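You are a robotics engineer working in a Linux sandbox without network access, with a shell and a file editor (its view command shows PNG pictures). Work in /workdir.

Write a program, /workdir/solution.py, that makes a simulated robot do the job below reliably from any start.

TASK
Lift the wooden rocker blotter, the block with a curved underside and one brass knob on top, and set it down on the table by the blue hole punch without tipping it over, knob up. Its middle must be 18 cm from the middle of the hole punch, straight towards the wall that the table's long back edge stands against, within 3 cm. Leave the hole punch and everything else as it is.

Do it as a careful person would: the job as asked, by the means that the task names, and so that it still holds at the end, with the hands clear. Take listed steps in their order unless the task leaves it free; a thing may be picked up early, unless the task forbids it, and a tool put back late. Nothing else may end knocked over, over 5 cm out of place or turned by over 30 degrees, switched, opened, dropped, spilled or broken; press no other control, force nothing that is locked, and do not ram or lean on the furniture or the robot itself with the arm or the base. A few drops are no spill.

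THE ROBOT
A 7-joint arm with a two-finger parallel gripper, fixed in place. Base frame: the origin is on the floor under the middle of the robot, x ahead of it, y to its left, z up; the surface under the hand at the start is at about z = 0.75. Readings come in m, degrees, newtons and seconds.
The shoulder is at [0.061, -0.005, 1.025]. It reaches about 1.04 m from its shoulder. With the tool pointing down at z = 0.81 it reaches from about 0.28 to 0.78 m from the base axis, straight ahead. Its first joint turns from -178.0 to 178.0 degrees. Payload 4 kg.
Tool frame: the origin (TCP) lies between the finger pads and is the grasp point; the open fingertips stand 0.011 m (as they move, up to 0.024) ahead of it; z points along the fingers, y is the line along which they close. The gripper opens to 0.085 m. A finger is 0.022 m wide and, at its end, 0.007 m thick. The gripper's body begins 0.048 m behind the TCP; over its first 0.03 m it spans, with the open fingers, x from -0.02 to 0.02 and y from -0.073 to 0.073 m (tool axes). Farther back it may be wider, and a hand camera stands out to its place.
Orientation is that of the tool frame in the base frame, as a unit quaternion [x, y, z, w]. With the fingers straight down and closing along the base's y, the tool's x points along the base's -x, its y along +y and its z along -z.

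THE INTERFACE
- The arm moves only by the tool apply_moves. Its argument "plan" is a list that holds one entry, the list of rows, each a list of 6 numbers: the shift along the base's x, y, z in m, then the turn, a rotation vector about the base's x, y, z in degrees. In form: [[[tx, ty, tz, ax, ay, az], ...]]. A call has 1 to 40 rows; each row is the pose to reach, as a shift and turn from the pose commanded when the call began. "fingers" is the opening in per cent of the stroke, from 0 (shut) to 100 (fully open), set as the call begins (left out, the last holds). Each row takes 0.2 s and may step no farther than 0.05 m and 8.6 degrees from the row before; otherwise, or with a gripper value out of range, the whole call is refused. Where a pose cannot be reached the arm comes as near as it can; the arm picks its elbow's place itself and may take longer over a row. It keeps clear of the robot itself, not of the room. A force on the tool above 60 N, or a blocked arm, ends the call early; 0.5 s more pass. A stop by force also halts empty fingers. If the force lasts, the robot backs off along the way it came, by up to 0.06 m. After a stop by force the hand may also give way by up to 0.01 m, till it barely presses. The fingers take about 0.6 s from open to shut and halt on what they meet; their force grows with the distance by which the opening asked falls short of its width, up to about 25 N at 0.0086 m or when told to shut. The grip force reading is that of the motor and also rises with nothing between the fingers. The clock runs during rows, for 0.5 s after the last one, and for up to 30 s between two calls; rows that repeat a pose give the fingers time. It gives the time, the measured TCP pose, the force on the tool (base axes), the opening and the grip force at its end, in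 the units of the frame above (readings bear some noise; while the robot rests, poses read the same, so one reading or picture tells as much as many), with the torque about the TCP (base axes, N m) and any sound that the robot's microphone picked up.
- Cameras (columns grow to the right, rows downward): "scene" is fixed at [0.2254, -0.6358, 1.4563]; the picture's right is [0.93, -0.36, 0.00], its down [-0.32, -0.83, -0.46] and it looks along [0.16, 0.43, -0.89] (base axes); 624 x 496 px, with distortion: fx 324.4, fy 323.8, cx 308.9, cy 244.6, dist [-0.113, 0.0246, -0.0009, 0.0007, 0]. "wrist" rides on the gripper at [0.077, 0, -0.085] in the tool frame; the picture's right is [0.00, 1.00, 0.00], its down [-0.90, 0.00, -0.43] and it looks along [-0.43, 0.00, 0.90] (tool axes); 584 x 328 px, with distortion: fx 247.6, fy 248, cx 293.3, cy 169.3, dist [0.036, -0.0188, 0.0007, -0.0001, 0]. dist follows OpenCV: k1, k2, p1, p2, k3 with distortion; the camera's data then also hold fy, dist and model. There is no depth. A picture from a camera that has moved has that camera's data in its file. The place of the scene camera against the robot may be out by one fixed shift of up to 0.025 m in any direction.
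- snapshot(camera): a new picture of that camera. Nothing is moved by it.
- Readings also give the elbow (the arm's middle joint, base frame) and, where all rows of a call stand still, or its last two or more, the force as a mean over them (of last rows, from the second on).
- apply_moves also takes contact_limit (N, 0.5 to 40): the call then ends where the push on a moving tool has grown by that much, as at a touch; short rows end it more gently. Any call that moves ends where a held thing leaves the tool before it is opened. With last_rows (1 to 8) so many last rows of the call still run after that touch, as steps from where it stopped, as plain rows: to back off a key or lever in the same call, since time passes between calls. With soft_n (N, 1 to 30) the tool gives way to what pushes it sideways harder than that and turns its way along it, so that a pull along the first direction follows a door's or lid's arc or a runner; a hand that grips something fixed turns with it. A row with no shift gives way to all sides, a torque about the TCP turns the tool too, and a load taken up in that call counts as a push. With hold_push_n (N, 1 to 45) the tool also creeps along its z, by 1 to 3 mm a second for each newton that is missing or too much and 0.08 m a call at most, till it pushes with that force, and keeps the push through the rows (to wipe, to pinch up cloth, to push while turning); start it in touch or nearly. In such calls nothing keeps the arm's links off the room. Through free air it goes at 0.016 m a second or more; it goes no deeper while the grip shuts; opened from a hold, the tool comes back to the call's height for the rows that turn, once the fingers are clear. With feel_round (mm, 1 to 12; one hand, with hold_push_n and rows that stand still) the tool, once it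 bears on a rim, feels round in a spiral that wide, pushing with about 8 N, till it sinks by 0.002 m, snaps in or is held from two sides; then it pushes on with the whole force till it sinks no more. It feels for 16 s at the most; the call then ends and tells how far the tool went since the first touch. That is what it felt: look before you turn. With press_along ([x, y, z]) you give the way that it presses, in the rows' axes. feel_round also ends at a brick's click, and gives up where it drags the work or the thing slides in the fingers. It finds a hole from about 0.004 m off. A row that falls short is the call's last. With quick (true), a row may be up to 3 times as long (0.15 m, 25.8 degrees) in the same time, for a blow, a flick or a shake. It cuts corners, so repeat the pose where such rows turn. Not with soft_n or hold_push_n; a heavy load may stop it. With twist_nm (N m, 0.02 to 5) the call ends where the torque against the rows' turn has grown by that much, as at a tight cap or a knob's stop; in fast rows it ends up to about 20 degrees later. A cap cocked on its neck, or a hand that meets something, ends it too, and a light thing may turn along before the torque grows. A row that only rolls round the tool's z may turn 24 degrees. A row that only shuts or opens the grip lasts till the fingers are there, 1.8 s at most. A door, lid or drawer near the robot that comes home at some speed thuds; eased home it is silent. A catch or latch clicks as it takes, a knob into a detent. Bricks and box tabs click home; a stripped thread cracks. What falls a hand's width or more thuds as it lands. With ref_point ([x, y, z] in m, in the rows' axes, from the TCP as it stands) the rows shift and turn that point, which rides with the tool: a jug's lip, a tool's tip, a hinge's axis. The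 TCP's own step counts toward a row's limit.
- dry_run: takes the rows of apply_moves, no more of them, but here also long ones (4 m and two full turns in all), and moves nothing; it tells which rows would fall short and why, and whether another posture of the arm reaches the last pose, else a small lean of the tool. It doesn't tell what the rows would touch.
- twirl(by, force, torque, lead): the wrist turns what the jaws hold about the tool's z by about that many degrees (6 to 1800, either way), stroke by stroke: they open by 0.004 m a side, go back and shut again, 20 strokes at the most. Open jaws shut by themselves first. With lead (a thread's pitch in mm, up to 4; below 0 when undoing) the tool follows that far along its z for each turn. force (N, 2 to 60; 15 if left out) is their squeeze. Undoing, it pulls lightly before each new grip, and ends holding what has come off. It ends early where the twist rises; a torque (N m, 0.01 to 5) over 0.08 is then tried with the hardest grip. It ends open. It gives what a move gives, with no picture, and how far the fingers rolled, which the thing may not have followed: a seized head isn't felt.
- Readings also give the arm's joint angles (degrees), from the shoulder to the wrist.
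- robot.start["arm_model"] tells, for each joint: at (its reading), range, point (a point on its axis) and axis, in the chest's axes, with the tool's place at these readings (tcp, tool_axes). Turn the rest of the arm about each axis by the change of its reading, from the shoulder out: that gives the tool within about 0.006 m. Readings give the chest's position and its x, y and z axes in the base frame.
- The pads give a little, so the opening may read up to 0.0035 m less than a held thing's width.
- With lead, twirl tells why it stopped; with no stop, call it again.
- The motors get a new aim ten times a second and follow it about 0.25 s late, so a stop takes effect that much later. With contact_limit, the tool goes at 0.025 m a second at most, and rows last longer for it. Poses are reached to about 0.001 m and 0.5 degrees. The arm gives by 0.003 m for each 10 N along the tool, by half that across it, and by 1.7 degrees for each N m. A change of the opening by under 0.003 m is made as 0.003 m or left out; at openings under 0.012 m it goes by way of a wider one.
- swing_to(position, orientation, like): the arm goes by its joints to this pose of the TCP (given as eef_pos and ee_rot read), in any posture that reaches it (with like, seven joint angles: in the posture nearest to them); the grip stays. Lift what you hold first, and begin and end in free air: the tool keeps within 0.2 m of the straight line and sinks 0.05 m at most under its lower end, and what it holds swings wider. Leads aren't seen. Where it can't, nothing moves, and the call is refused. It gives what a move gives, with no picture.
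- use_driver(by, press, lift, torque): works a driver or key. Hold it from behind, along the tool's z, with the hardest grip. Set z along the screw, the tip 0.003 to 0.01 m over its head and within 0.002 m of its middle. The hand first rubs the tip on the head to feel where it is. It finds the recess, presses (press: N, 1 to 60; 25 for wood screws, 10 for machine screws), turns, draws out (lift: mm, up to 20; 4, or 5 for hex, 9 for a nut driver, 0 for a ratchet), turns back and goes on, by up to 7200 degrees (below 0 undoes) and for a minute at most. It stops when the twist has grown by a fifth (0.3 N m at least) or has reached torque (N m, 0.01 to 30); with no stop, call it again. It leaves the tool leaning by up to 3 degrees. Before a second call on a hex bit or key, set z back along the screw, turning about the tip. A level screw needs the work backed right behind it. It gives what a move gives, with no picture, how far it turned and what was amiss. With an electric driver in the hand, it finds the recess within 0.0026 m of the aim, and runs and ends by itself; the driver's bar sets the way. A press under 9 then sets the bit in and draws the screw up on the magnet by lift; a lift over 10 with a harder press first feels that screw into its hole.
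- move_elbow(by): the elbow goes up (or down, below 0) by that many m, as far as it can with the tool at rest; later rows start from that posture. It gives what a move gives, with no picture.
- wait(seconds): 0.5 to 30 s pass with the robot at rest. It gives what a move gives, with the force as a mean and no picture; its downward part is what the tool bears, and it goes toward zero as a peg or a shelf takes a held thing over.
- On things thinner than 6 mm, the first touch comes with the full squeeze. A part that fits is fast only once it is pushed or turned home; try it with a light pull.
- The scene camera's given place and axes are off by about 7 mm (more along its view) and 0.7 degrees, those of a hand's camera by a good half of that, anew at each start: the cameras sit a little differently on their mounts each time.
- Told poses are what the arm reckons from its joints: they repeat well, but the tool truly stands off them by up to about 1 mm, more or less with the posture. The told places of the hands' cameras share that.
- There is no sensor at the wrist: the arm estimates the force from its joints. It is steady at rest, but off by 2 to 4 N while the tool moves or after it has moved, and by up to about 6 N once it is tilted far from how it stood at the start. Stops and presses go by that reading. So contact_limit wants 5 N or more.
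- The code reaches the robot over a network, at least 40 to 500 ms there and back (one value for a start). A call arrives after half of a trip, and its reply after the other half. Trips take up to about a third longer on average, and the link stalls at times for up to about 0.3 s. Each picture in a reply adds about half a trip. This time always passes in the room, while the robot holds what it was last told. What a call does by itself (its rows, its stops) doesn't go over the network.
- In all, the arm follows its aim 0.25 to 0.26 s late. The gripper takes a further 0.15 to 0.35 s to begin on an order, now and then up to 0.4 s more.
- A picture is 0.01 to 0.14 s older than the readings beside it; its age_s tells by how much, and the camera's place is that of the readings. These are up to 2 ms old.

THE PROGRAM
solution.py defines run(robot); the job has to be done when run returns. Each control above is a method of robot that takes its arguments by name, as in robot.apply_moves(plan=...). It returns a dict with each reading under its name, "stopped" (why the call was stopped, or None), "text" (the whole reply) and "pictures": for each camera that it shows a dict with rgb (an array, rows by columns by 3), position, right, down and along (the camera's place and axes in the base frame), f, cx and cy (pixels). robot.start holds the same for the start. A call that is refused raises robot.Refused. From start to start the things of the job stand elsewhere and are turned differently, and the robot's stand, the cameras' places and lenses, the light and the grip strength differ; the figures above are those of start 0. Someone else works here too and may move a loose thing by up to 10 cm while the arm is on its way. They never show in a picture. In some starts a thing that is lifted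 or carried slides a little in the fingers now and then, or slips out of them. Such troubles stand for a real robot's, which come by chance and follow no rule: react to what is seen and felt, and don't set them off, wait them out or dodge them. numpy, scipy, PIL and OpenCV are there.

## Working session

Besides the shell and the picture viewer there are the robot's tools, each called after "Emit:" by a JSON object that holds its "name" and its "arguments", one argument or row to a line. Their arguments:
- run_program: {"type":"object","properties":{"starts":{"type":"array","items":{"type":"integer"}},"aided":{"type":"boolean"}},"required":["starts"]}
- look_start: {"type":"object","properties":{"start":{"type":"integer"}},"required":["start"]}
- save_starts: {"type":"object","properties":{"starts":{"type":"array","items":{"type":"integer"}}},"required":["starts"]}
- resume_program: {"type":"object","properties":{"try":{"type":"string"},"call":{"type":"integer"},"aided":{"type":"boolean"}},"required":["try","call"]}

Start 0 reads:
t: 0.0
eef_pos: [0.4767, -0.1633, 1.0527]
ee_rot: [0.0, 1.0, 0.0, 0.0]
force: [0.0, 0.0, 0.0]
ft_torque: [0.0, 0.0, 0.0]
opening: 0.0851
gripper_force: 0.1
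joint angles: [9.3, 22.7, 46.5, 82.9, -16.5, 81.4, -142.7]
elbow: [0.2259, 0.0199, 1.4108]
chest position: [-0.0, -0.0, 1.0248]
chest axes: [[1.0, 0.0, 0.0], [0.0, 1.0, 0.0], [0.0, 0.0, 1.0]]
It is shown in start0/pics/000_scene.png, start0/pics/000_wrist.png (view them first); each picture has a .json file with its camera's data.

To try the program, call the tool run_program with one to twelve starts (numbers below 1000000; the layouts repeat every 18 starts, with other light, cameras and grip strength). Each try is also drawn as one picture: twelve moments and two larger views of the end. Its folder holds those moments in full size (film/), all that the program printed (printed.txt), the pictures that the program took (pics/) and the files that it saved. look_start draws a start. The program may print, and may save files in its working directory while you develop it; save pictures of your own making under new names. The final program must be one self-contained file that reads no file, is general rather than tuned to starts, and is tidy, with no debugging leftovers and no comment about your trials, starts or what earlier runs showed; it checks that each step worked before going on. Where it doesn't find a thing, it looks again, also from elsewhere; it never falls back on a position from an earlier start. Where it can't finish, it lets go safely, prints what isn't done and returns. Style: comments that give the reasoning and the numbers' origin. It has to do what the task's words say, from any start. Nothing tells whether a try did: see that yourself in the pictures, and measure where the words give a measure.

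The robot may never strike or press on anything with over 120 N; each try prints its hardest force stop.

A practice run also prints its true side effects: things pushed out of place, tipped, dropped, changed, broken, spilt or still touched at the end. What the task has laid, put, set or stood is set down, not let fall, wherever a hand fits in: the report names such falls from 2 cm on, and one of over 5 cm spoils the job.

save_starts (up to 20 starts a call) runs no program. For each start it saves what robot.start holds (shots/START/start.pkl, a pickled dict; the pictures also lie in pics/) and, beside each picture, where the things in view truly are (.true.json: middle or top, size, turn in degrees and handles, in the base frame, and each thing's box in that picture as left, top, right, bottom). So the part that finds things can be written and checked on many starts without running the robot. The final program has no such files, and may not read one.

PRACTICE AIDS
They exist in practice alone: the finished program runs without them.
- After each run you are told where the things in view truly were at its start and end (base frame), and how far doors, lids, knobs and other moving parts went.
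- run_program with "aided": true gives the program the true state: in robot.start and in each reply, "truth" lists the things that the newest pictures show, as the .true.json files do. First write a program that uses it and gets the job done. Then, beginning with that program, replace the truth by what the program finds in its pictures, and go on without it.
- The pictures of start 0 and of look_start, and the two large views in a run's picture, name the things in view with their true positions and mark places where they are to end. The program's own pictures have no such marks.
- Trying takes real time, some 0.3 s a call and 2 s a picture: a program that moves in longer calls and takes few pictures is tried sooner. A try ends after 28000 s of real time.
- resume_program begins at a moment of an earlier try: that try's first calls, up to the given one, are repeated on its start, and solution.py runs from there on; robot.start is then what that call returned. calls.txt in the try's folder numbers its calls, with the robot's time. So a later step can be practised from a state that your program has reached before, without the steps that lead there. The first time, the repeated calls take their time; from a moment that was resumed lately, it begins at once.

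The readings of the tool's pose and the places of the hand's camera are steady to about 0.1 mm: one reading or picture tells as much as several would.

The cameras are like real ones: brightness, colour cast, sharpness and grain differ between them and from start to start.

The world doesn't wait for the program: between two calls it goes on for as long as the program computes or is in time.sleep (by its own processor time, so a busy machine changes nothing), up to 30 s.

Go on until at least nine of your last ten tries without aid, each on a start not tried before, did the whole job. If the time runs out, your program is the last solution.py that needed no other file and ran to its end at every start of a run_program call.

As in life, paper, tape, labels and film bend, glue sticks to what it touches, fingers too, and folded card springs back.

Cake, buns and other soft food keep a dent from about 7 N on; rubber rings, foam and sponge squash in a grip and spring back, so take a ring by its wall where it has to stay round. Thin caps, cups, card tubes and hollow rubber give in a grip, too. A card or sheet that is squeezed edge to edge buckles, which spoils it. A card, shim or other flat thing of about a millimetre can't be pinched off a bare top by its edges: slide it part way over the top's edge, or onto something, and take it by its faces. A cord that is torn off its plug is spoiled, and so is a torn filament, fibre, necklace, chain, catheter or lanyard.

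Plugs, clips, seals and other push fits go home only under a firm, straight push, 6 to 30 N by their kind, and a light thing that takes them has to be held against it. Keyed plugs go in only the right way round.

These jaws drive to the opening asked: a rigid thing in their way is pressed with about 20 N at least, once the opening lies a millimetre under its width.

```bash
cd /workdir; ls -laR . | head -50; cat start0/pics/*.json
```

```text
.:
total 16
drwxr-xr-x  4 agent agent 4096 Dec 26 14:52 .
drwxr-xr-x 22 root  root  4096 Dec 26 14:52 ..
drwxr-xr-x  2 agent agent 4096 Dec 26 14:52 pics
drwxr-xr-x  3 agent agent 4096 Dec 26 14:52 start0

./pics:
total 8
drwxr-xr-x 2 agent agent 4096 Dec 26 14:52 .
drwxr-xr-x 4 agent agent 4096 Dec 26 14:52 ..

./start0:
total 12
drwxr-xr-x 3 agent agent 4096 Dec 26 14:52 .
drwxr-xr-x 4 agent agent 4096 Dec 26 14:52 ..
drwxr-xr-x 2 agent agent 4096 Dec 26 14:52 pics

./start0/pics:
total 692
drwxr-xr-x 2 agent agent   4096 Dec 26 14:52 .
drwxr-xr-x 3 agent agent   4096 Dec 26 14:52 ..
-rw-r--r-- 1 agent agent    277 Jan  1  1970 000_scene.json
-rw-r--r-- 1 agent agent 443248 Jan  1  1970 000_scene.png
-rw-r--r-- 1 agent agent    272 Jan  1  1970 000_wrist.json
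-rw-r--r-- 1 agent agent 242718 Jan  1  1970 000_wrist.png
{"position": [0.2254, -0.6358, 1.4563], "right": [0.9345, -0.3559, 0.0], "down": [-0.3162, -0.8303, -0.4589], "along": [0.1633, 0.4289, -0.8885], "f": 324.4, "cx": 308.9, "cy": 244.6, "fy": 323.8, "dist": [-0.113, 0.0246, -0.0009, 0.0007, 0], "model": "radial", "age_s": 0.114}{"position": [0.3995, -0.1635, 1.1377], "right": [-0.001, 1.0, 0.0006], "down": [0.9029, 0.0006, 0.4297], "along": [0.4297, 0.001, -0.9029], "f": 247.6, "cx": 293.3, "cy": 169.3, "fy": 248.0, "dist": [0.036, -0.0188, 0.0007, -0.0001, 0], "model": "radial", "age_s": 0.095}
```

View /workdir/start0/pics/000_scene.png

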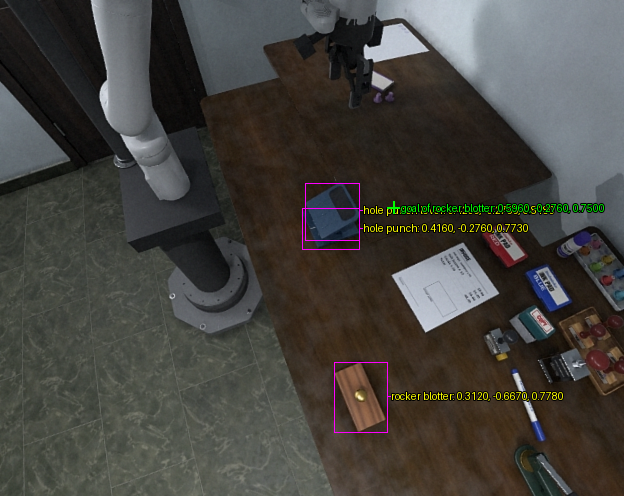

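View /workdir/start0/pics/000_wrist.png

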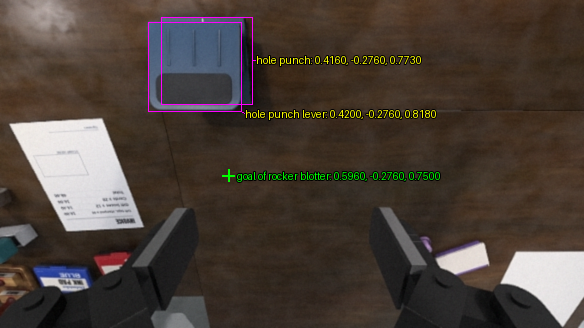

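Emit:
{"name": "save_starts", "arguments": {
  "starts": [0,1,2,3,4,5,6,7,8,9,10,11,12,13,14,15,16,17]
}}

```text
shots/0: start.pkl, pics/000_scene.true.json, pics/000_wrist.true.json
shots/1: start.pkl, pics/000_scene.true.json, pics/000_wrist.true.json
shots/2: start.pkl, pics/000_scene.true.json, pics/000_wrist.true.json
shots/3: start.pkl, pics/000_scene.true.json, pics/000_wrist.true.json
shots/4: start.pkl, pics/000_scene.true.json, pics/000_wrist.true.json
shots/5: start.pkl, pics/000_scene.true.json, pics/000_wrist.true.json
shots/6: start.pkl, pics/000_scene.true.json, pics/000_wrist.true.json
shots/7: start.pkl, pics/000_scene.true.json, pics/000_wrist.true.json
shots/8: start.pkl, pics/000_scene.true.json, pics/000_wrist.true.json
shots/9: start.pkl, pics/000_scene.true.json, pics/000_wrist.true.json
shots/10: start.pkl, pics/000_scene.true.json, pics/000_wrist.true.json
shots/11: start.pkl, pics/000_scene.true.json, pics/000_wrist.true.json
shots/12: start.pkl, pics/000_scene.true.json, pics/000_wrist.true.json
shots/13: start.pkl, pics/000_scene.true.json, pics/000_wrist.true.json
shots/14: start.pkl, pics/000_scene.true.json, pics/000_wrist.true.json
shots/15: start.pkl, pics/000_scene.true.json, pics/000_wrist.true.json
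shots/16: start.pkl, pics/000_scene.true.json, pics/000_wrist.true.json
shots/17: start.pkl, pics/000_scene.true.json, pics/000_wrist.true.json
```

```bash
cd /workdir; ls -R shots | head -30; nproc; python3 -c "import cv2,scipy,numpy,sys;print(cv2.__version__,scipy.__version__,numpy.__version__,sys.version)"; pip list 2>/dev/null
```

```text
shots:
0
1
10
11
12
13
14
15
16
17
2
3
4
5
6
7
8
9

shots/0:
pics
start.pkl

shots/0/pics:
000_scene.json
000_scene.png
000_scene.true.json
000_wrist.json
000_wrist.png
2
4.12.0 1.16.1 2.3.5 3.13.15 (main, Aug  5 2026, 12:25:43) [GCC 15.3.0]
```

```bash
cd /workdir; cat shots/0/pics/*.true.json; python3 -c "
import pickle,numpy as np
d=pickle.load(open('shots/0/start.pkl','rb'))
for k,v in d.items():
    if k=='pictures':
        for c,p in v.items(): print(c,{a:(b.shape if hasattr(b,'shape') and b.ndim>1 else b) for a,b in p.items()})
    else: print(k,v)
"
mkdir -p dev; cat > dev/mont.py <<'E'
import cv2,numpy as np,pickle
for g in range(3):
    ims=[]
    for s in range(g*6,g*6+6):
        d=pickle.load(open(f'shots/{s}/start.pkl','rb'))
        im=d['pictures']['scene']['rgb'][:,:,::-1].copy()
        print(s,im.shape,d['pictures']['wrist']['rgb'].shape)
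        c=np.zeros((500,640,3),np.uint8); h,w=im.shape[:2]; c[:min(h,500),:min(w,640)]=im[:500,:640]
        cv2.putText(c,str(s),(5,25),0,0.9,(0,255,255),2)
        ims.append(c)
    cv2.imwrite(f'dev/m{g}.png',np.vstack([np.hstack(ims[:3]),np.hstack(ims[3:])]))
E
python3 dev/mont.py
```

```text
{"time_s": 0.0, "things": [{"name": "rocker blotter", "centre": [0.312, -0.667, 0.778], "size": [0.116, 0.058, 0.056], "yaw": -90.0, "tilt": 0, "foot_top_z": [0.75, 0.805], "box": [334, 362, 387, 432]}, {"name": "table", "top": [0.56, -0.358, 0.75], "size": [1.375, 0.71], "yaw": -90.0}, {"name": "hole punch lever", "centre": [0.42, -0.276, 0.818], "moves": "turns", "axis": [0.0, 1.0, 0.0], "pivot": [0.378, -0.276, 0.791], "now": -0.0, "shut_open": [0.0, 32.0], "box": [305, 183, 359, 240]}, {"name": "hole punch", "centre": [0.416, -0.276, 0.773], "size": [0.11, 0.112, 0.047], "yaw": -90.0, "tilt": 0, "foot_top_z": [0.75, 0.797], "box": [302, 208, 359, 249]}]}{"time_s": 0.0, "things": [{"name": "rocker blotter", "centre": [0.312, -0.667, 0.778], "size": [0.116, 0.058, 0.056], "yaw": -90.0, "tilt": 0, "foot_top_z": [0.75, 0.805]}, {"name": "table", "top": [0.56, -0.358, 0.75], "size": [1.375, 0.71], "yaw": -90.0}, {"name": "hole punch lever", "centre": [0.42, -0.276, 0.818], "moves": "turns", "axis": [0.0, 1.0, 0.0], "pivot": [0.378, -0.276, 0.791], "now": -0.0, "shut_open": [0.0, 32.0], "box": [148, 22, 241, 111]}, {"name": "hole punch", "centre": [0.416, -0.276, 0.773], "size": [0.11, 0.112, 0.047], "yaw": -90.0, "tilt": 0, "foot_top_z": [0.75, 0.797], "box": [161, 17, 252, 104]}]}stopped None
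text t: 0.0
eef_pos: [0.4767, -0.1633, 1.0527]
ee_rot: [0.0, 1.0, 0.0, 0.0]
force: [0.0, 0.0, 0.0]
ft_torque: [0.0, 0.0, 0.0]
opening: 0.0851
gripper_force: 0.1
joint angles: [9.3, 22.7, 46.5, 82.9, -16.5, 81.4, -142.7]
elbow: [0.2259, 0.0199, 1.4108]
chest position: [-0.0, -0.0, 1.0248]
chest axes: [[1.0, 0.0, 0.0], [0.0, 1.0, 0.0], [0.0, 0.0, 1.0]]
t 0.0
eef_pos [0.4767, -0.1633, 1.0527]
ee_rot [0.0, 1.0, 0.0, 0.0]
force [0.0, 0.0, 0.0]
ft_torque [0.0, 0.0, 0.0]
opening 0.0851
gripper_force 0.1
joint angles [9.3, 22.7, 46.5, 82.9, -16.5, 81.4, -142.7]
elbow [0.2259, 0.0199, 1.4108]
chest position [-0.0, -0.0, 1.0248]
chest axes [[1.0, 0.0, 0.0], [0.0, 1.0, 0.0], [0.0, 0.0, 1.0]]
scene {'position': array([ 0.2254, -0.6358,  1.4563]), 'right': array([ 0.9345, -0.3559,  0.    ]), 'down': array([-0.3162, -0.8303, -0.4589]), 'along': array([ 0.1633,  0.4289, -0.8885]), 'f': 324.4, 'cx': 308.9, 'cy': 244.6, 'fy': 323.8, 'dist': array([-0.113 ,  0.0246, -0.0009,  0.0007,  0.    ]), 'model': 'radial', 'age_s': 0.114, 'rgb': (496, 624, 3)}
wrist {'position': array([ 0.3995, -0.1635,  1.1377]), 'right': array([-1.e-03,  1.e+00,  6.e-04]), 'down': array([9.029e-01, 6.000e-04, 4.297e-01]), 'along': array([ 0.4297,  0.001 , -0.9029]), 'f': 247.6, 'cx': 293.3, 'cy': 169.3, 'fy': 248.0, 'dist': array([ 0.036 , -0.0188,  0.0007, -0.0001,  0.    ]), 'model': 'radial', 'age_s': 0.095, 'rgb': (328, 584, 3)}
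arm_model {'at': [9.34, 22.75, 46.49, 82.85, -16.49, 81.44, -142.68], 'range': [[-175.0, 175.0], [-126.0, 126.0], [-175.0, 175.0], [2.0, 145.0], [-175.0, 175.0], [-117.0, 117.0], [-175.0, 175.0]], 'point': [[0.06, 0.0, -0.1284], [0.0609, -0.0053, 0.0], [0.1422, 0.0016, 0.194], [0.2259, 0.0198, 0.3862], [0.3932, -0.1002, 0.3533], [0.4766, -0.1636, 0.3375], [0.4767, -0.1634, 0.17]], 'axis': [[0.0, 0.0, 1.0], [-0.1623, 0.9867, 0.0], [-0.3816, -0.0628, -0.9222], [0.5482, 0.7879, -0.2805], [-0.7859, 0.6, 0.1494], [0.6069, 0.7948, 0.0002], [0.0003, -0.0005, 1.0]], 'slides': [False, False, False, False, False, False, False], 'tcp': [0.4766, -0.1633, 0.028], 'tool_axes': [[-1.0, 0.0007, 0.0003], [0.0007, 1.0, 0.0005], [-0.0003, 0.0005, -1.0]]}
0 (496, 624, 3) (328, 584, 3)
1 (496, 624, 3) (328, 584, 3)
2 (496, 624, 3) (328, 584, 3)
3 (496, 624, 3) (328, 584, 3)
4 (496, 624, 3) (328, 584, 3)
5 (496, 624, 3) (328, 584, 3)
6 (496, 624, 3) (328, 584, 3)
7 (496, 624, 3) (328, 584, 3)
8 (496, 624, 3) (328, 584, 3)
9 (496, 624, 3) (328, 584, 3)
10 (496, 624, 3) (328, 584, 3)
11 (496, 624, 3) (328, 584, 3)
12 (496, 624, 3) (328, 584, 3)
13 (496, 624, 3) (328, 584, 3)
14 (496, 624, 3) (328, 584, 3)
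15 (496, 624, 3) (328, 584, 3)
16 (496, 624, 3) (328, 584, 3)
17 (496, 624, 3) (328, 584, 3)
```

View /workdir/dev/m0.png

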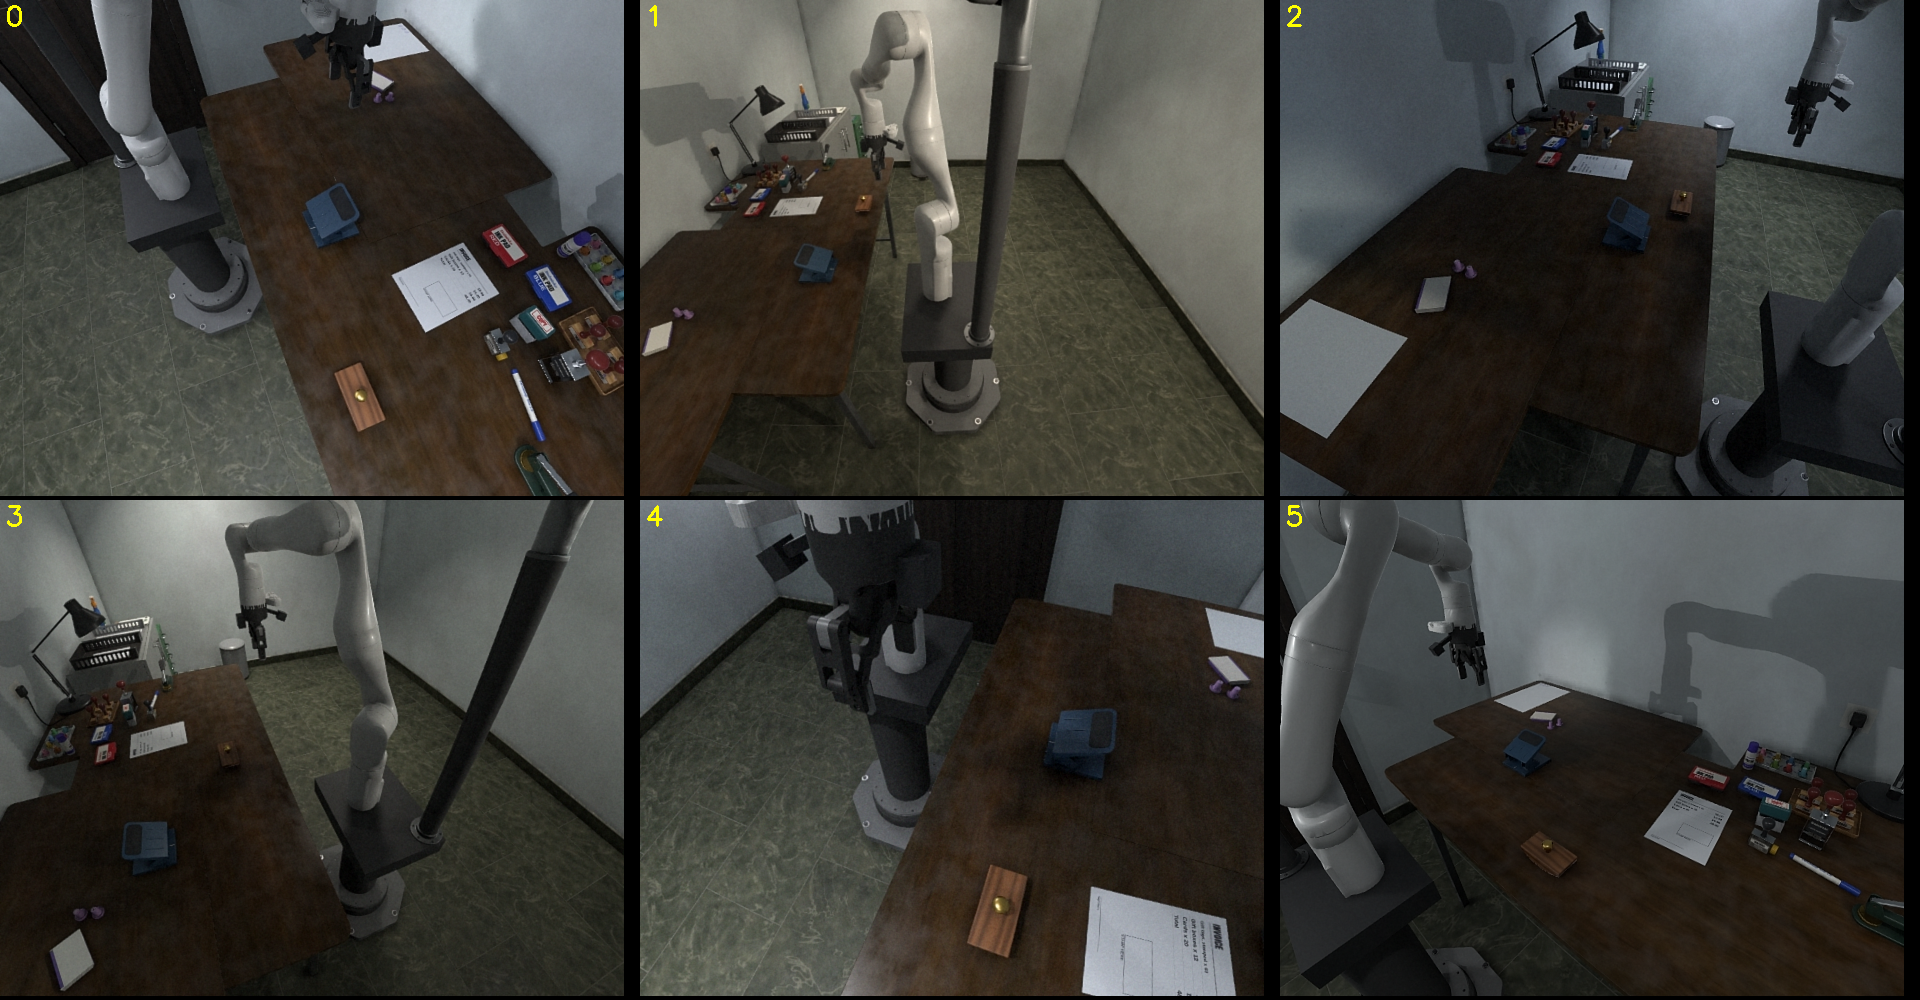

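View /workdir/dev/m1.png

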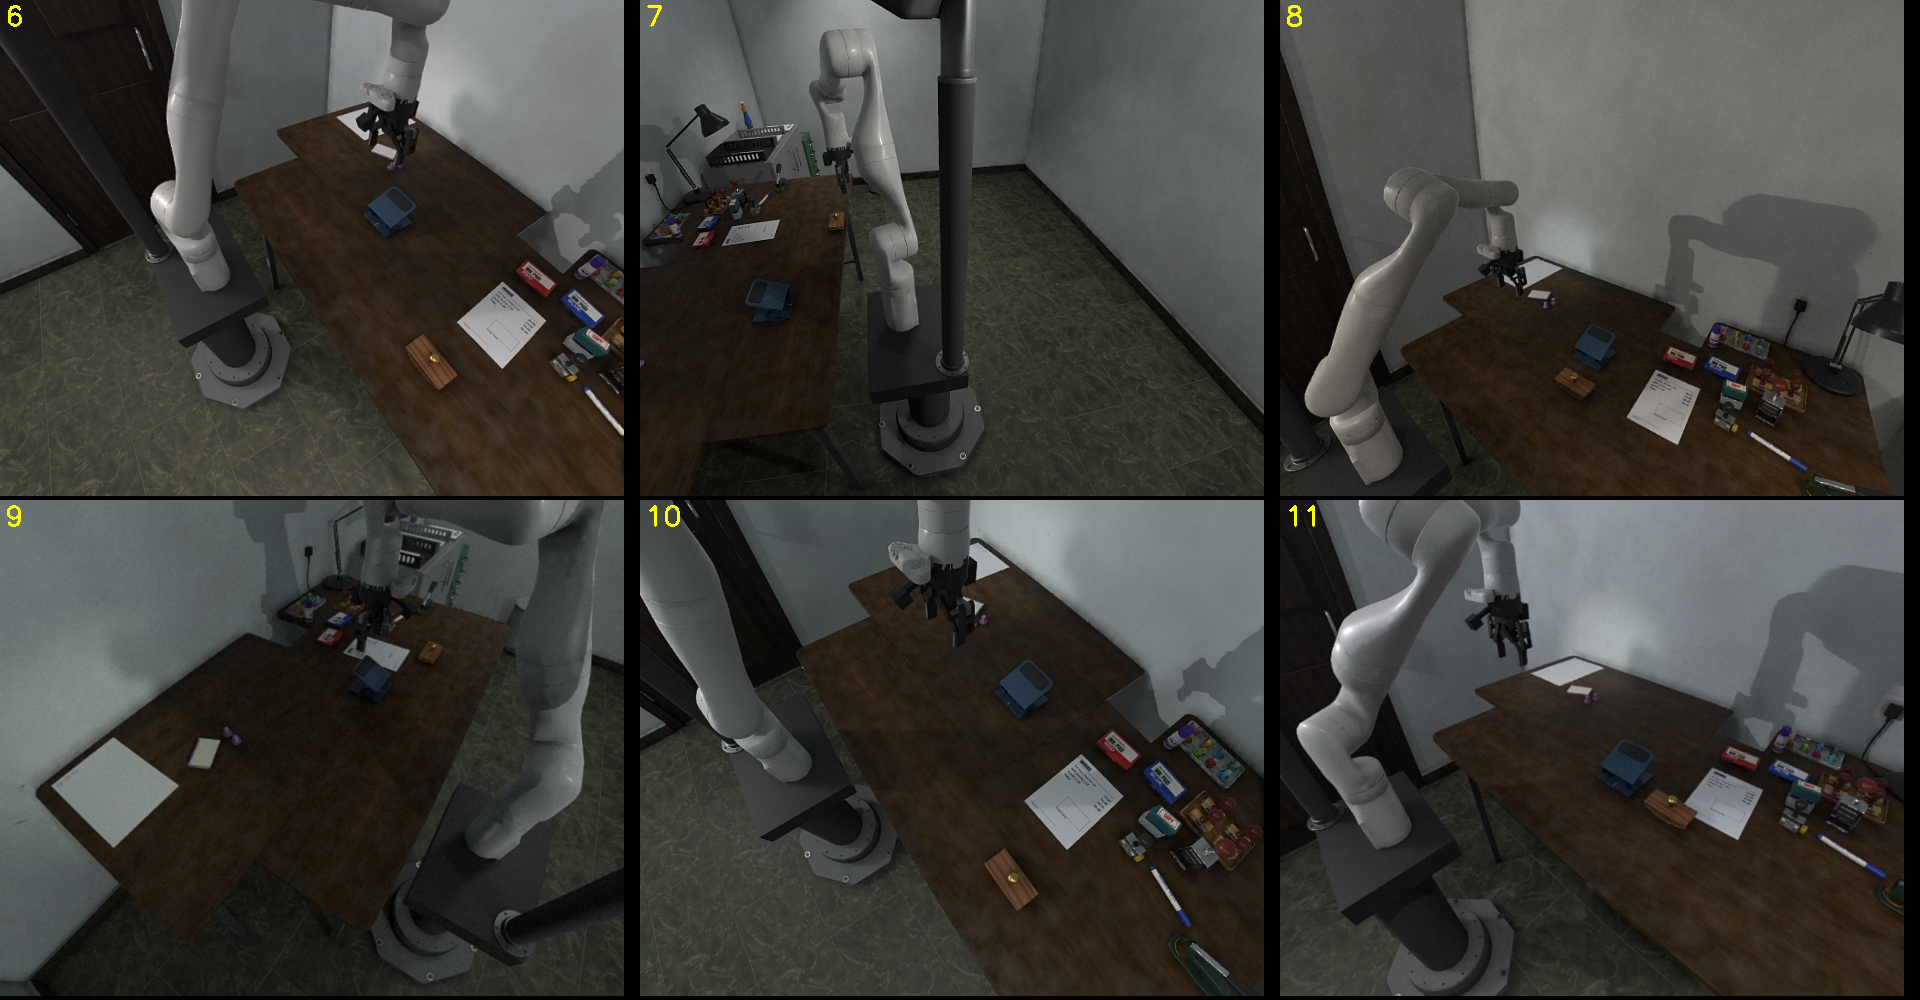

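View /workdir/dev/m2.png

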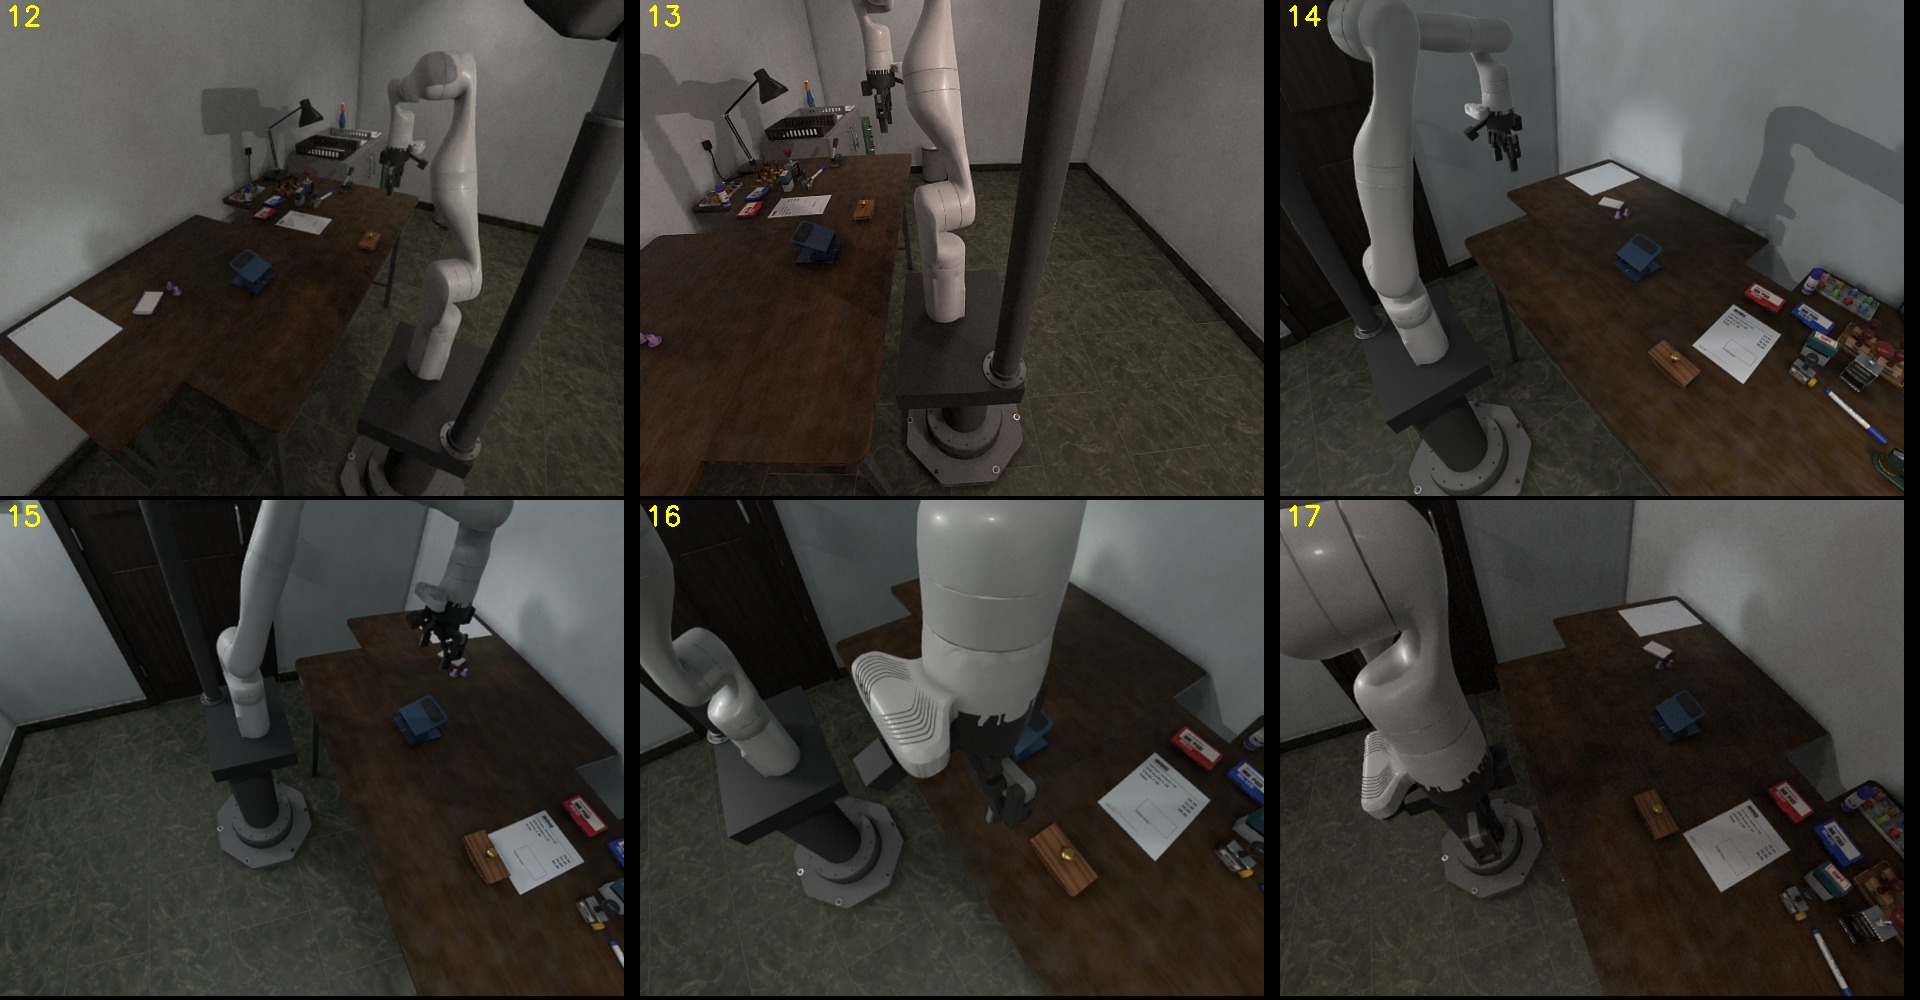

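```bash
cd /workdir; cat > dev/tr.py <<'E'
import json,pickle,numpy as np,cv2
ims=[]
for s in range(18):
    d=pickle.load(open(f'shots/{s}/start.pkl','rb'))
    T={}
    for c in ('scene','wrist'):
        for t in json.load(open(f'shots/{s}/pics/000_{c}.true.json'))['things']: T[t['name']]=t
    print(s,'eef',d['eef_pos'],d['ee_rot'],'cam',d['pictures']['scene']['position'],'J',d['joint angles'], d['chest position'])
    for n,t in T.items(): print('     ',n,t.get('centre',t.get('top')),t.get('size'),t.get('yaw'),t.get('tilt'))
    im=d['pictures']['wrist']['rgb'][:,:,::-1].copy(); cv2.putText(im,str(s),(5,25),0,0.9,(0,255,255),2); ims.append(im)
for g in range(2):
    cv2.imwrite(f'dev/w{g}.png',np.vstack([np.hstack(ims[g*9+i*3:g*9+i*3+3]) for i in range(3)]))
E
python3 dev/tr.py
```

```text
0 eef [0.4767, -0.1633, 1.0527] [0.0, 1.0, 0.0, 0.0] cam [ 0.2254 -0.6358  1.4563] J [9.3, 22.7, 46.5, 82.9, -16.5, 81.4, -142.7] [-0.0, -0.0, 1.0248]
      rocker blotter [0.312, -0.667, 0.778] [0.116, 0.058, 0.056] -90.0 0
      table [0.56, -0.358, 0.75] [1.375, 0.71] -90.0 None
      hole punch lever [0.42, -0.276, 0.818] None None None
      hole punch [0.416, -0.276, 0.773] [0.11, 0.112, 0.047] -90.0 0
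1 eef [0.2556, -0.3563, 0.9899] [0.0, 1.0, 0.0, 0.0] cam [0.0491 0.6248 1.4642] J [-58.9, 16.4, 3.2, 97.8, -1.0, 65.8, -117.6] [0.0, -0.0, 1.0247]
      rocker blotter [0.38, -0.497, 0.778] [0.116, 0.058, 0.056] -90.0 0
      table [0.66, -0.358, 0.75] [1.375, 0.71] -90.0 None
      hole punch lever [0.473, -0.091, 0.818] None None None
      hole punch [0.469, -0.091, 0.773] [0.11, 0.112, 0.047] -90.0 0
2 eef [0.1418, -0.4829, 0.9869] [0.0, 1.0, 0.001, 0.0] cam [0.4077 0.476  1.3043] J [-80.2, 27.3, 0.6, 81.7, -0.3, 71.1, -99.2] [0.0002, -0.0001, 1.0247]
      rocker blotter [0.402, -0.392, 0.778] [0.116, 0.058, 0.056] -90.0 0
      table [0.66, -0.408, 0.75] [1.375, 0.71] -90.0 None
3 eef [0.2403, -0.4133, 1.0739] [0.0, 1.0, 0.0, 0.0] cam [0.3914 0.4768 1.4636] J [-52.7, 19.5, 20.5, 78.3, -6.8, 83.3, -107.0] [0.0001, -0.0001, 1.0248]
      rocker blotter [0.408, -0.313, 0.778] [0.116, 0.058, 0.056] -90.0 0
      table [0.61, -0.358, 0.75] [1.375, 0.71] -90.0 None
4 eef [0.2442, -0.3898, 1.0791] [0.0, 1.0, 0.0, 0.0] cam [ 0.3934 -0.6311  1.2993] J [-64.6, 16.4, 0.5, 80.8, -0.1, 82.7, -115.0] [-0.0002, -0.0001, 1.0248]
      rocker blotter [0.417, -0.489, 0.778] [0.116, 0.058, 0.056] -90.0 0
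      table [0.61, -0.308, 0.75] [1.375, 0.71] -90.0 None
      hole punch lever [0.49, -0.153, 0.818] None None None
5 eef [0.5097, 0.1547, 1.028] [0.0, 1.0, -0.001, -0.001] cam [ 0.0721 -0.6318  1.3089] J [-7.0, 29.9, -43.3, 78.3, 20.3, 79.7, 143.9] [0.0002, 0.0001, 1.0248]
      rocker blotter [0.36, -0.282, 0.778] [0.116, 0.058, 0.056] -90.0 0
      table [0.61, -0.308, 0.75] [1.375, 0.71] -90.0 None
      hole punch lever [0.584, 0.041, 0.818] None None None
      hole punch [0.58, 0.041, 0.773] [0.11, 0.112, 0.047] -90.0 0
      star stamp [0.793, 0.149, 0.763] [0.027, 0.027, 0.027] -70.0 0
      rosette stamp [0.833, 0.141, 0.763] [0.027, 0.027, 0.027] -125.0 0
      stamp pad lid [0.835, 0.233, 0.758] [0.092, 0.063, 0.013] -64.0 0
      stamp pad [0.836, 0.234, 0.757] [0.086, 0.06, 0.014] -64.0 0
6 eef [0.5381, -0.0776, 1.033] [0.0, 1.0, 0.0, 0.001] cam [ 0.06   -0.4834  1.4589] J [16.4, 28.0, 42.4, 78.1, -18.7, 80.9, -154.5] [0.0001, -0.0001, 1.0247]
      rocker blotter [0.406, -0.491, 0.778] [0.116, 0.058, 0.056] -90.0 0
      table [0.61, -0.358, 0.75] [1.375, 0.71] -90.0 None
      hole punch lever [0.617, -0.093, 0.818] None None None
      hole punch [0.613, -0.093, 0.773] [0.11, 0.112, 0.047] -90.0 0
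      star stamp [0.793, 0.099, 0.763] [0.027, 0.027, 0.027] -70.0 0
      rosette stamp [0.833, 0.091, 0.763] [0.027, 0.027, 0.027] -125.0 0
7 eef [0.2007, -0.4139, 0.9936] [0.0, 1.0, 0.0, 0.0] cam [0.0447 0.6242 1.4657] J [-70.3, 20.1, 1.5, 91.7, -0.5, 68.2, -108.1] [0.0, -0.0, 1.0248]
      rocker blotter [0.289, -0.554, 0.778] [0.116, 0.058, 0.056] -90.0 0
      table [0.61, -0.408, 0.75] [1.375, 0.71] -90.0 None
      hole punch lever [0.452, -0.103, 0.818] None None None
8 eef [0.542, 0.0412, 1.0071] [0.001, 1.0, 0.0, 0.0] cam [ 0.0744 -0.6317  1.4728] J [-25.4, 35.1, -53.4, 79.3, 28.0, 79.3, 151.9] [-0.0001, -0.0, 1.0249]
      rocker blotter [0.539, -0.226, 0.778] [0.116, 0.058, 0.056] -90.0 0
      table [0.61, -0.308, 0.75] [1.375, 0.71] -90.0 None
      hole punch lever [0.69, -0.196, 0.818] None None None
      star stamp [0.793, 0.149, 0.763] [0.027, 0.027, 0.027] -70.0 0
      hole punch [0.687, -0.196, 0.773] [0.11, 0.112, 0.047] -90.0 0
      rosette stamp [0.833, 0.141, 0.763] [0.027, 0.027, 0.027] -125.0 0
      stamp pad lid [0.835, 0.233, 0.758] [0.092, 0.063, 0.013] -64.0 0
      stamp pad [0.836, 0.234, 0.757] [0.086, 0.06, 0.014] -64.0 0
9 eef [0.5094, -0.1903, 1.0164] [0.0, 1.0, 0.0, 0.001] cam [0.2315 0.4826 1.46  ] J [0.1, 28.3, 37.9, 79.5, -17.3, 77.9, -142.0] [-0.0001, -0.0002, 1.0247]
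      rocker blotter [0.428, -0.609, 0.778] [0.116, 0.058, 0.056] -90.0 0
      hole punch lever [0.537, -0.317, 0.818] None None None
      hole punch [0.534, -0.317, 0.773] [0.11, 0.112, 0.047] -90.0 0
      invoice [0.605, -0.525, 0.75] None None None
10 eef [0.4719, -0.0952, 1.0623] [0.0, 1.0, 0.0, 0.0] cam [ 0.2283 -0.4877  1.4561] J [12.5, 17.0, 35.3, 85.9, -9.8, 80.2, -156.8] [-0.0002, -0.0001, 1.0246]
      rocker blotter [0.354, -0.527, 0.778] [0.116, 0.058, 0.056] -90.0 0
      table [0.56, -0.308, 0.75] [1.375, 0.71] -90.0 None
      hole punch lever [0.69, -0.167, 0.818] None None None
      hole punch [0.687, -0.167, 0.773] [0.11, 0.112, 0.047] -90.0 0
11 eef [0.4599, -0.0105, 1.0619] [0.001, 1.0, 0.001, 0.001] cam [ 0.0696 -0.6315  1.3064] J [125.4, -43.7, 80.3, 90.7, 43.2, 96.1, 137.0] [0.0001, 0.0, 1.025]
      rocker blotter [0.565, -0.444, 0.778] [0.116, 0.058, 0.056] -90.0 0
      table [0.66, -0.358, 0.75] [1.375, 0.71] -90.0 None
      hole punch lever [0.594, -0.288, 0.818] None None None
      hole punch [0.591, -0.288, 0.773] [0.11, 0.112, 0.047] -90.0 0
12 eef [0.3015, -0.4116, 1.0319] [-0.001, 1.0, -0.001, 0.0] cam [0.0631 0.6256 1.4675] J [-50.7, 23.9, 13.9, 79.0, -5.6, 77.7, -115.3] [0.0001, 0.0002, 1.0247]
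      rocker blotter [0.382, -0.477, 0.778] [0.116, 0.058, 0.056] -90.0 0
      table [0.66, -0.358, 0.75] [1.375, 0.71] -90.0 None
13 eef [0.2101, -0.4091, 1.0717] [0.0, 1.0, 0.0, 0.0] cam [0.0486 0.4739 1.3053] J [-70.3, 17.2, -0.3, 81.1, 0.1, 81.6, -110.1] [-0.0002, 0.0001, 1.0248]
      rocker blotter [0.333, -0.442, 0.778] [0.116, 0.058, 0.056] -90.0 0
      table [0.56, -0.358, 0.75] [1.375, 0.71] -90.0 None
      hole punch lever [0.437, -0.223, 0.818] None None None
      hole punch [0.434, -0.223, 0.773] [0.11, 0.112, 0.047] -90.0 0
14 eef [0.4239, 0.1787, 1.0853] [0.001, 1.0, 0.0, 0.0] cam [ 0.0662 -0.6294  1.4654] J [2.7, 15.4, -31.2, 83.6, 7.9, 83.2, 146.0] [-0.0001, -0.0, 1.0249]
      rocker blotter [0.506, -0.415, 0.778] [0.116, 0.058, 0.056] -90.0 0
      table [0.66, -0.308, 0.75] [1.375, 0.71] -90.0 None
15 eef [0.5034, -0.1364, 1.0316] [0.0, 1.0, 0.0, 0.001] cam [ 0.0549 -0.631   1.4591] J [11.5, 25.5, 44.8, 82.7, -18.0, 79.1, -146.2] [-0.0001, -0.0001, 1.0248]
      rocker blotter [0.512, -0.554, 0.778] [0.116, 0.058, 0.056] -90.0 0
      table [0.61, -0.408, 0.75] [1.375, 0.71] -90.0 None
      hole punch lever [0.542, -0.146, 0.818] None None None
      hole punch [0.539, -0.146, 0.773] [0.11, 0.112, 0.047] -90.0 0
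      star stamp [0.793, 0.049, 0.763] [0.027, 0.027, 0.027] -70.0 0
16 eef [0.3173, -0.3824, 1.0262] [0.0, 1.0, 0.0, 0.0] cam [ 0.2296 -0.4843  1.2981] J [-55.8, 21.8, 0.6, 82.8, -0.3, 75.3, -123.5] [0.0, 0.0001, 1.0247]
      rocker blotter [0.45, -0.501, 0.778] [0.116, 0.058, 0.056] -90.0 0
      table [0.66, -0.358, 0.75] [1.375, 0.71] -90.0 None
      hole punch lever [0.545, -0.243, 0.818] None None None
      hole punch [0.542, -0.243, 0.773] [0.11, 0.112, 0.047] -90.0 0
17 eef [0.1763, -0.4242, 1.0734] [0.0, 1.0, 0.0, 0.0] cam [ 0.2272 -0.631   1.4596] J [-67.7, 17.7, 10.1, 80.2, -3.1, 82.4, -102.3] [-0.0001, -0.0001, 1.0248]
      rocker blotter [0.502, -0.393, 0.778] [0.116, 0.058, 0.056] -90.0 0
      table [0.61, -0.358, 0.75] [1.375, 0.71] -90.0 None
```

View /workdir/dev/w0.png

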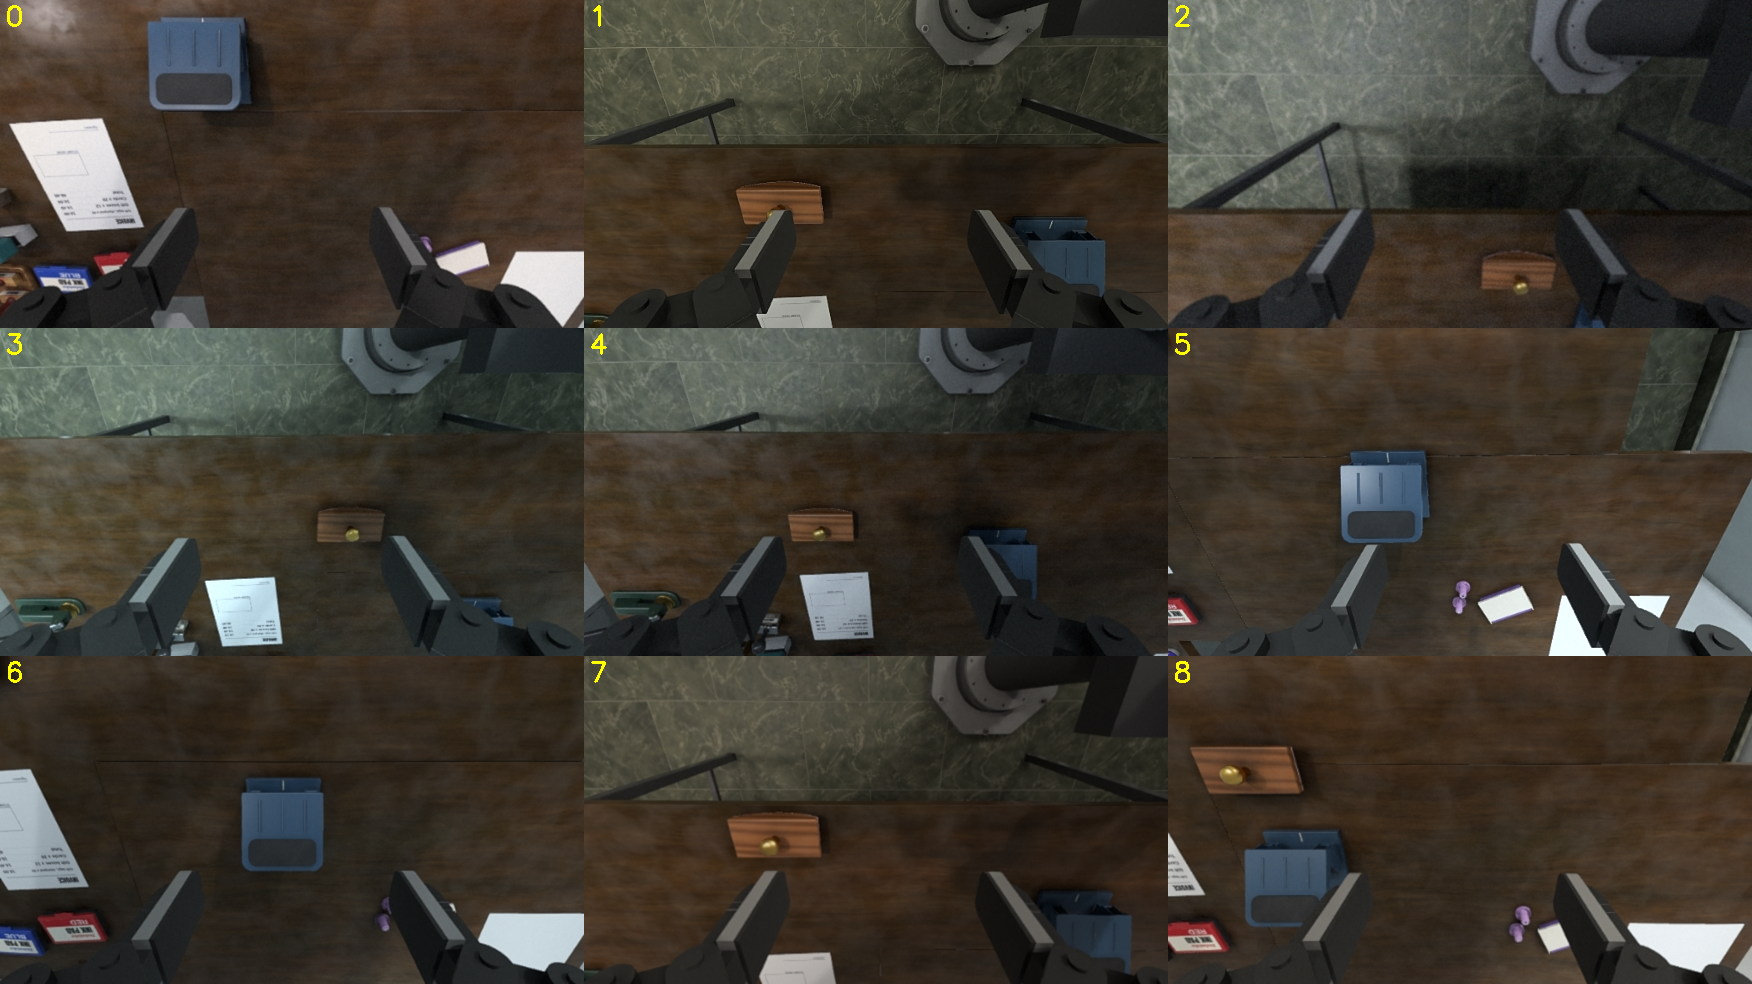

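```bash
cd /workdir; cat > dev/util.py <<'E'
import json,pickle,numpy as np,cv2
def load(s): return pickle.load(open(f'/workdir/shots/{s}/start.pkl','rb'))
def truth(s):
    T={}
    for c in ('scene','wrist'):
        for t in json.load(open(f'/workdir/shots/{s}/pics/000_{c}.true.json'))['things']: T[t['name']]=t
    return T
def proj(c,P):
    P=np.asarray(P,float); d=P-np.asarray(c['position'])
    z=d@np.asarray(c['along']); x=d@np.asarray(c['right'])/z; y=d@np.asarray(c['down'])/z
    k1,k2,p1,p2,k3=c['dist']; r2=x*x+y*y; k=1+r2*(k1+r2*(k2+r2*k3))
    u=c['cx']+c['f']*(x*k+2*p1*x*y+p2*(r2+2*x*x)); v=c['cy']+c['fy']*(y*k+p1*(r2+2*y*y)+2*p2*x*y)
    bad=(z<=0)|(r2>3)
    return np.stack([np.where(bad,-1e4,u),np.where(bad,-1e4,v)],-1)
def ortho(c,x0,x1,y0,y1,res,z=0.75):
    X,Y=np.meshgrid(np.arange(x1,x0,-res),np.arange(y1,y0,-res),indexing='ij')
    uv=proj(c,np.stack([X,Y,np.full_like(X,z)],-1)).astype(np.float32)
    return cv2.remap(c['rgb'],uv[...,0],uv[...,1],cv2.INTER_LINEAR)
def gam(im,g=0.6): return (255*(im/255.)**g).astype(np.uint8)
E
cat > dev/a.py <<'E'
from util import *
out=[]
for s in (10,11):
    d=load(s); o=gam(ortho(d['pictures']['scene'],0.1,1.15,-1.1,0.7,0.002))[:,:,::-1].copy()
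    for x in np.arange(0.2,1.15,0.1):
        r=int((1.15-x)/0.002); cv2.line(o,(0,r),(15,r),(0,255,255),1); cv2.putText(o,'%.1f'%x,(15,r),0,0.4,(0,255,255))
    for y in np.arange(-1,0.7,0.1):
        r=int((0.7-y)/0.002); cv2.line(o,(r,0),(r,15),(0,255,255),1); cv2.putText(o,'%.1f'%y,(r-10,28),0,0.4,(0,255,255))
    p=truth(s)['hole punch']['centre']; cv2.circle(o,(int((0.7-p[1])/0.002),int((1.15-p[0]-0.18)/0.002)),15,(0,255,0))
    out.append(o)
cv2.imwrite('o.png',np.vstack(out))
ims=[]
for s,b in ((4,(60,0,330,240)),(16,(180,100,450,340)),(6,(310,10,490,170)),(2,(440,10,620,170))):
    im=load(s)['pictures']['scene']['rgb'][b[1]:b[3],b[0]:b[2],::-1]
    ims.append(cv2.resize(gam(im),(450,400),interpolation=cv2.INTER_CUBIC))
cv2.imwrite('g.png',np.hstack(ims))
E
cd dev; python3 a.py
```

```text
(no output)
```

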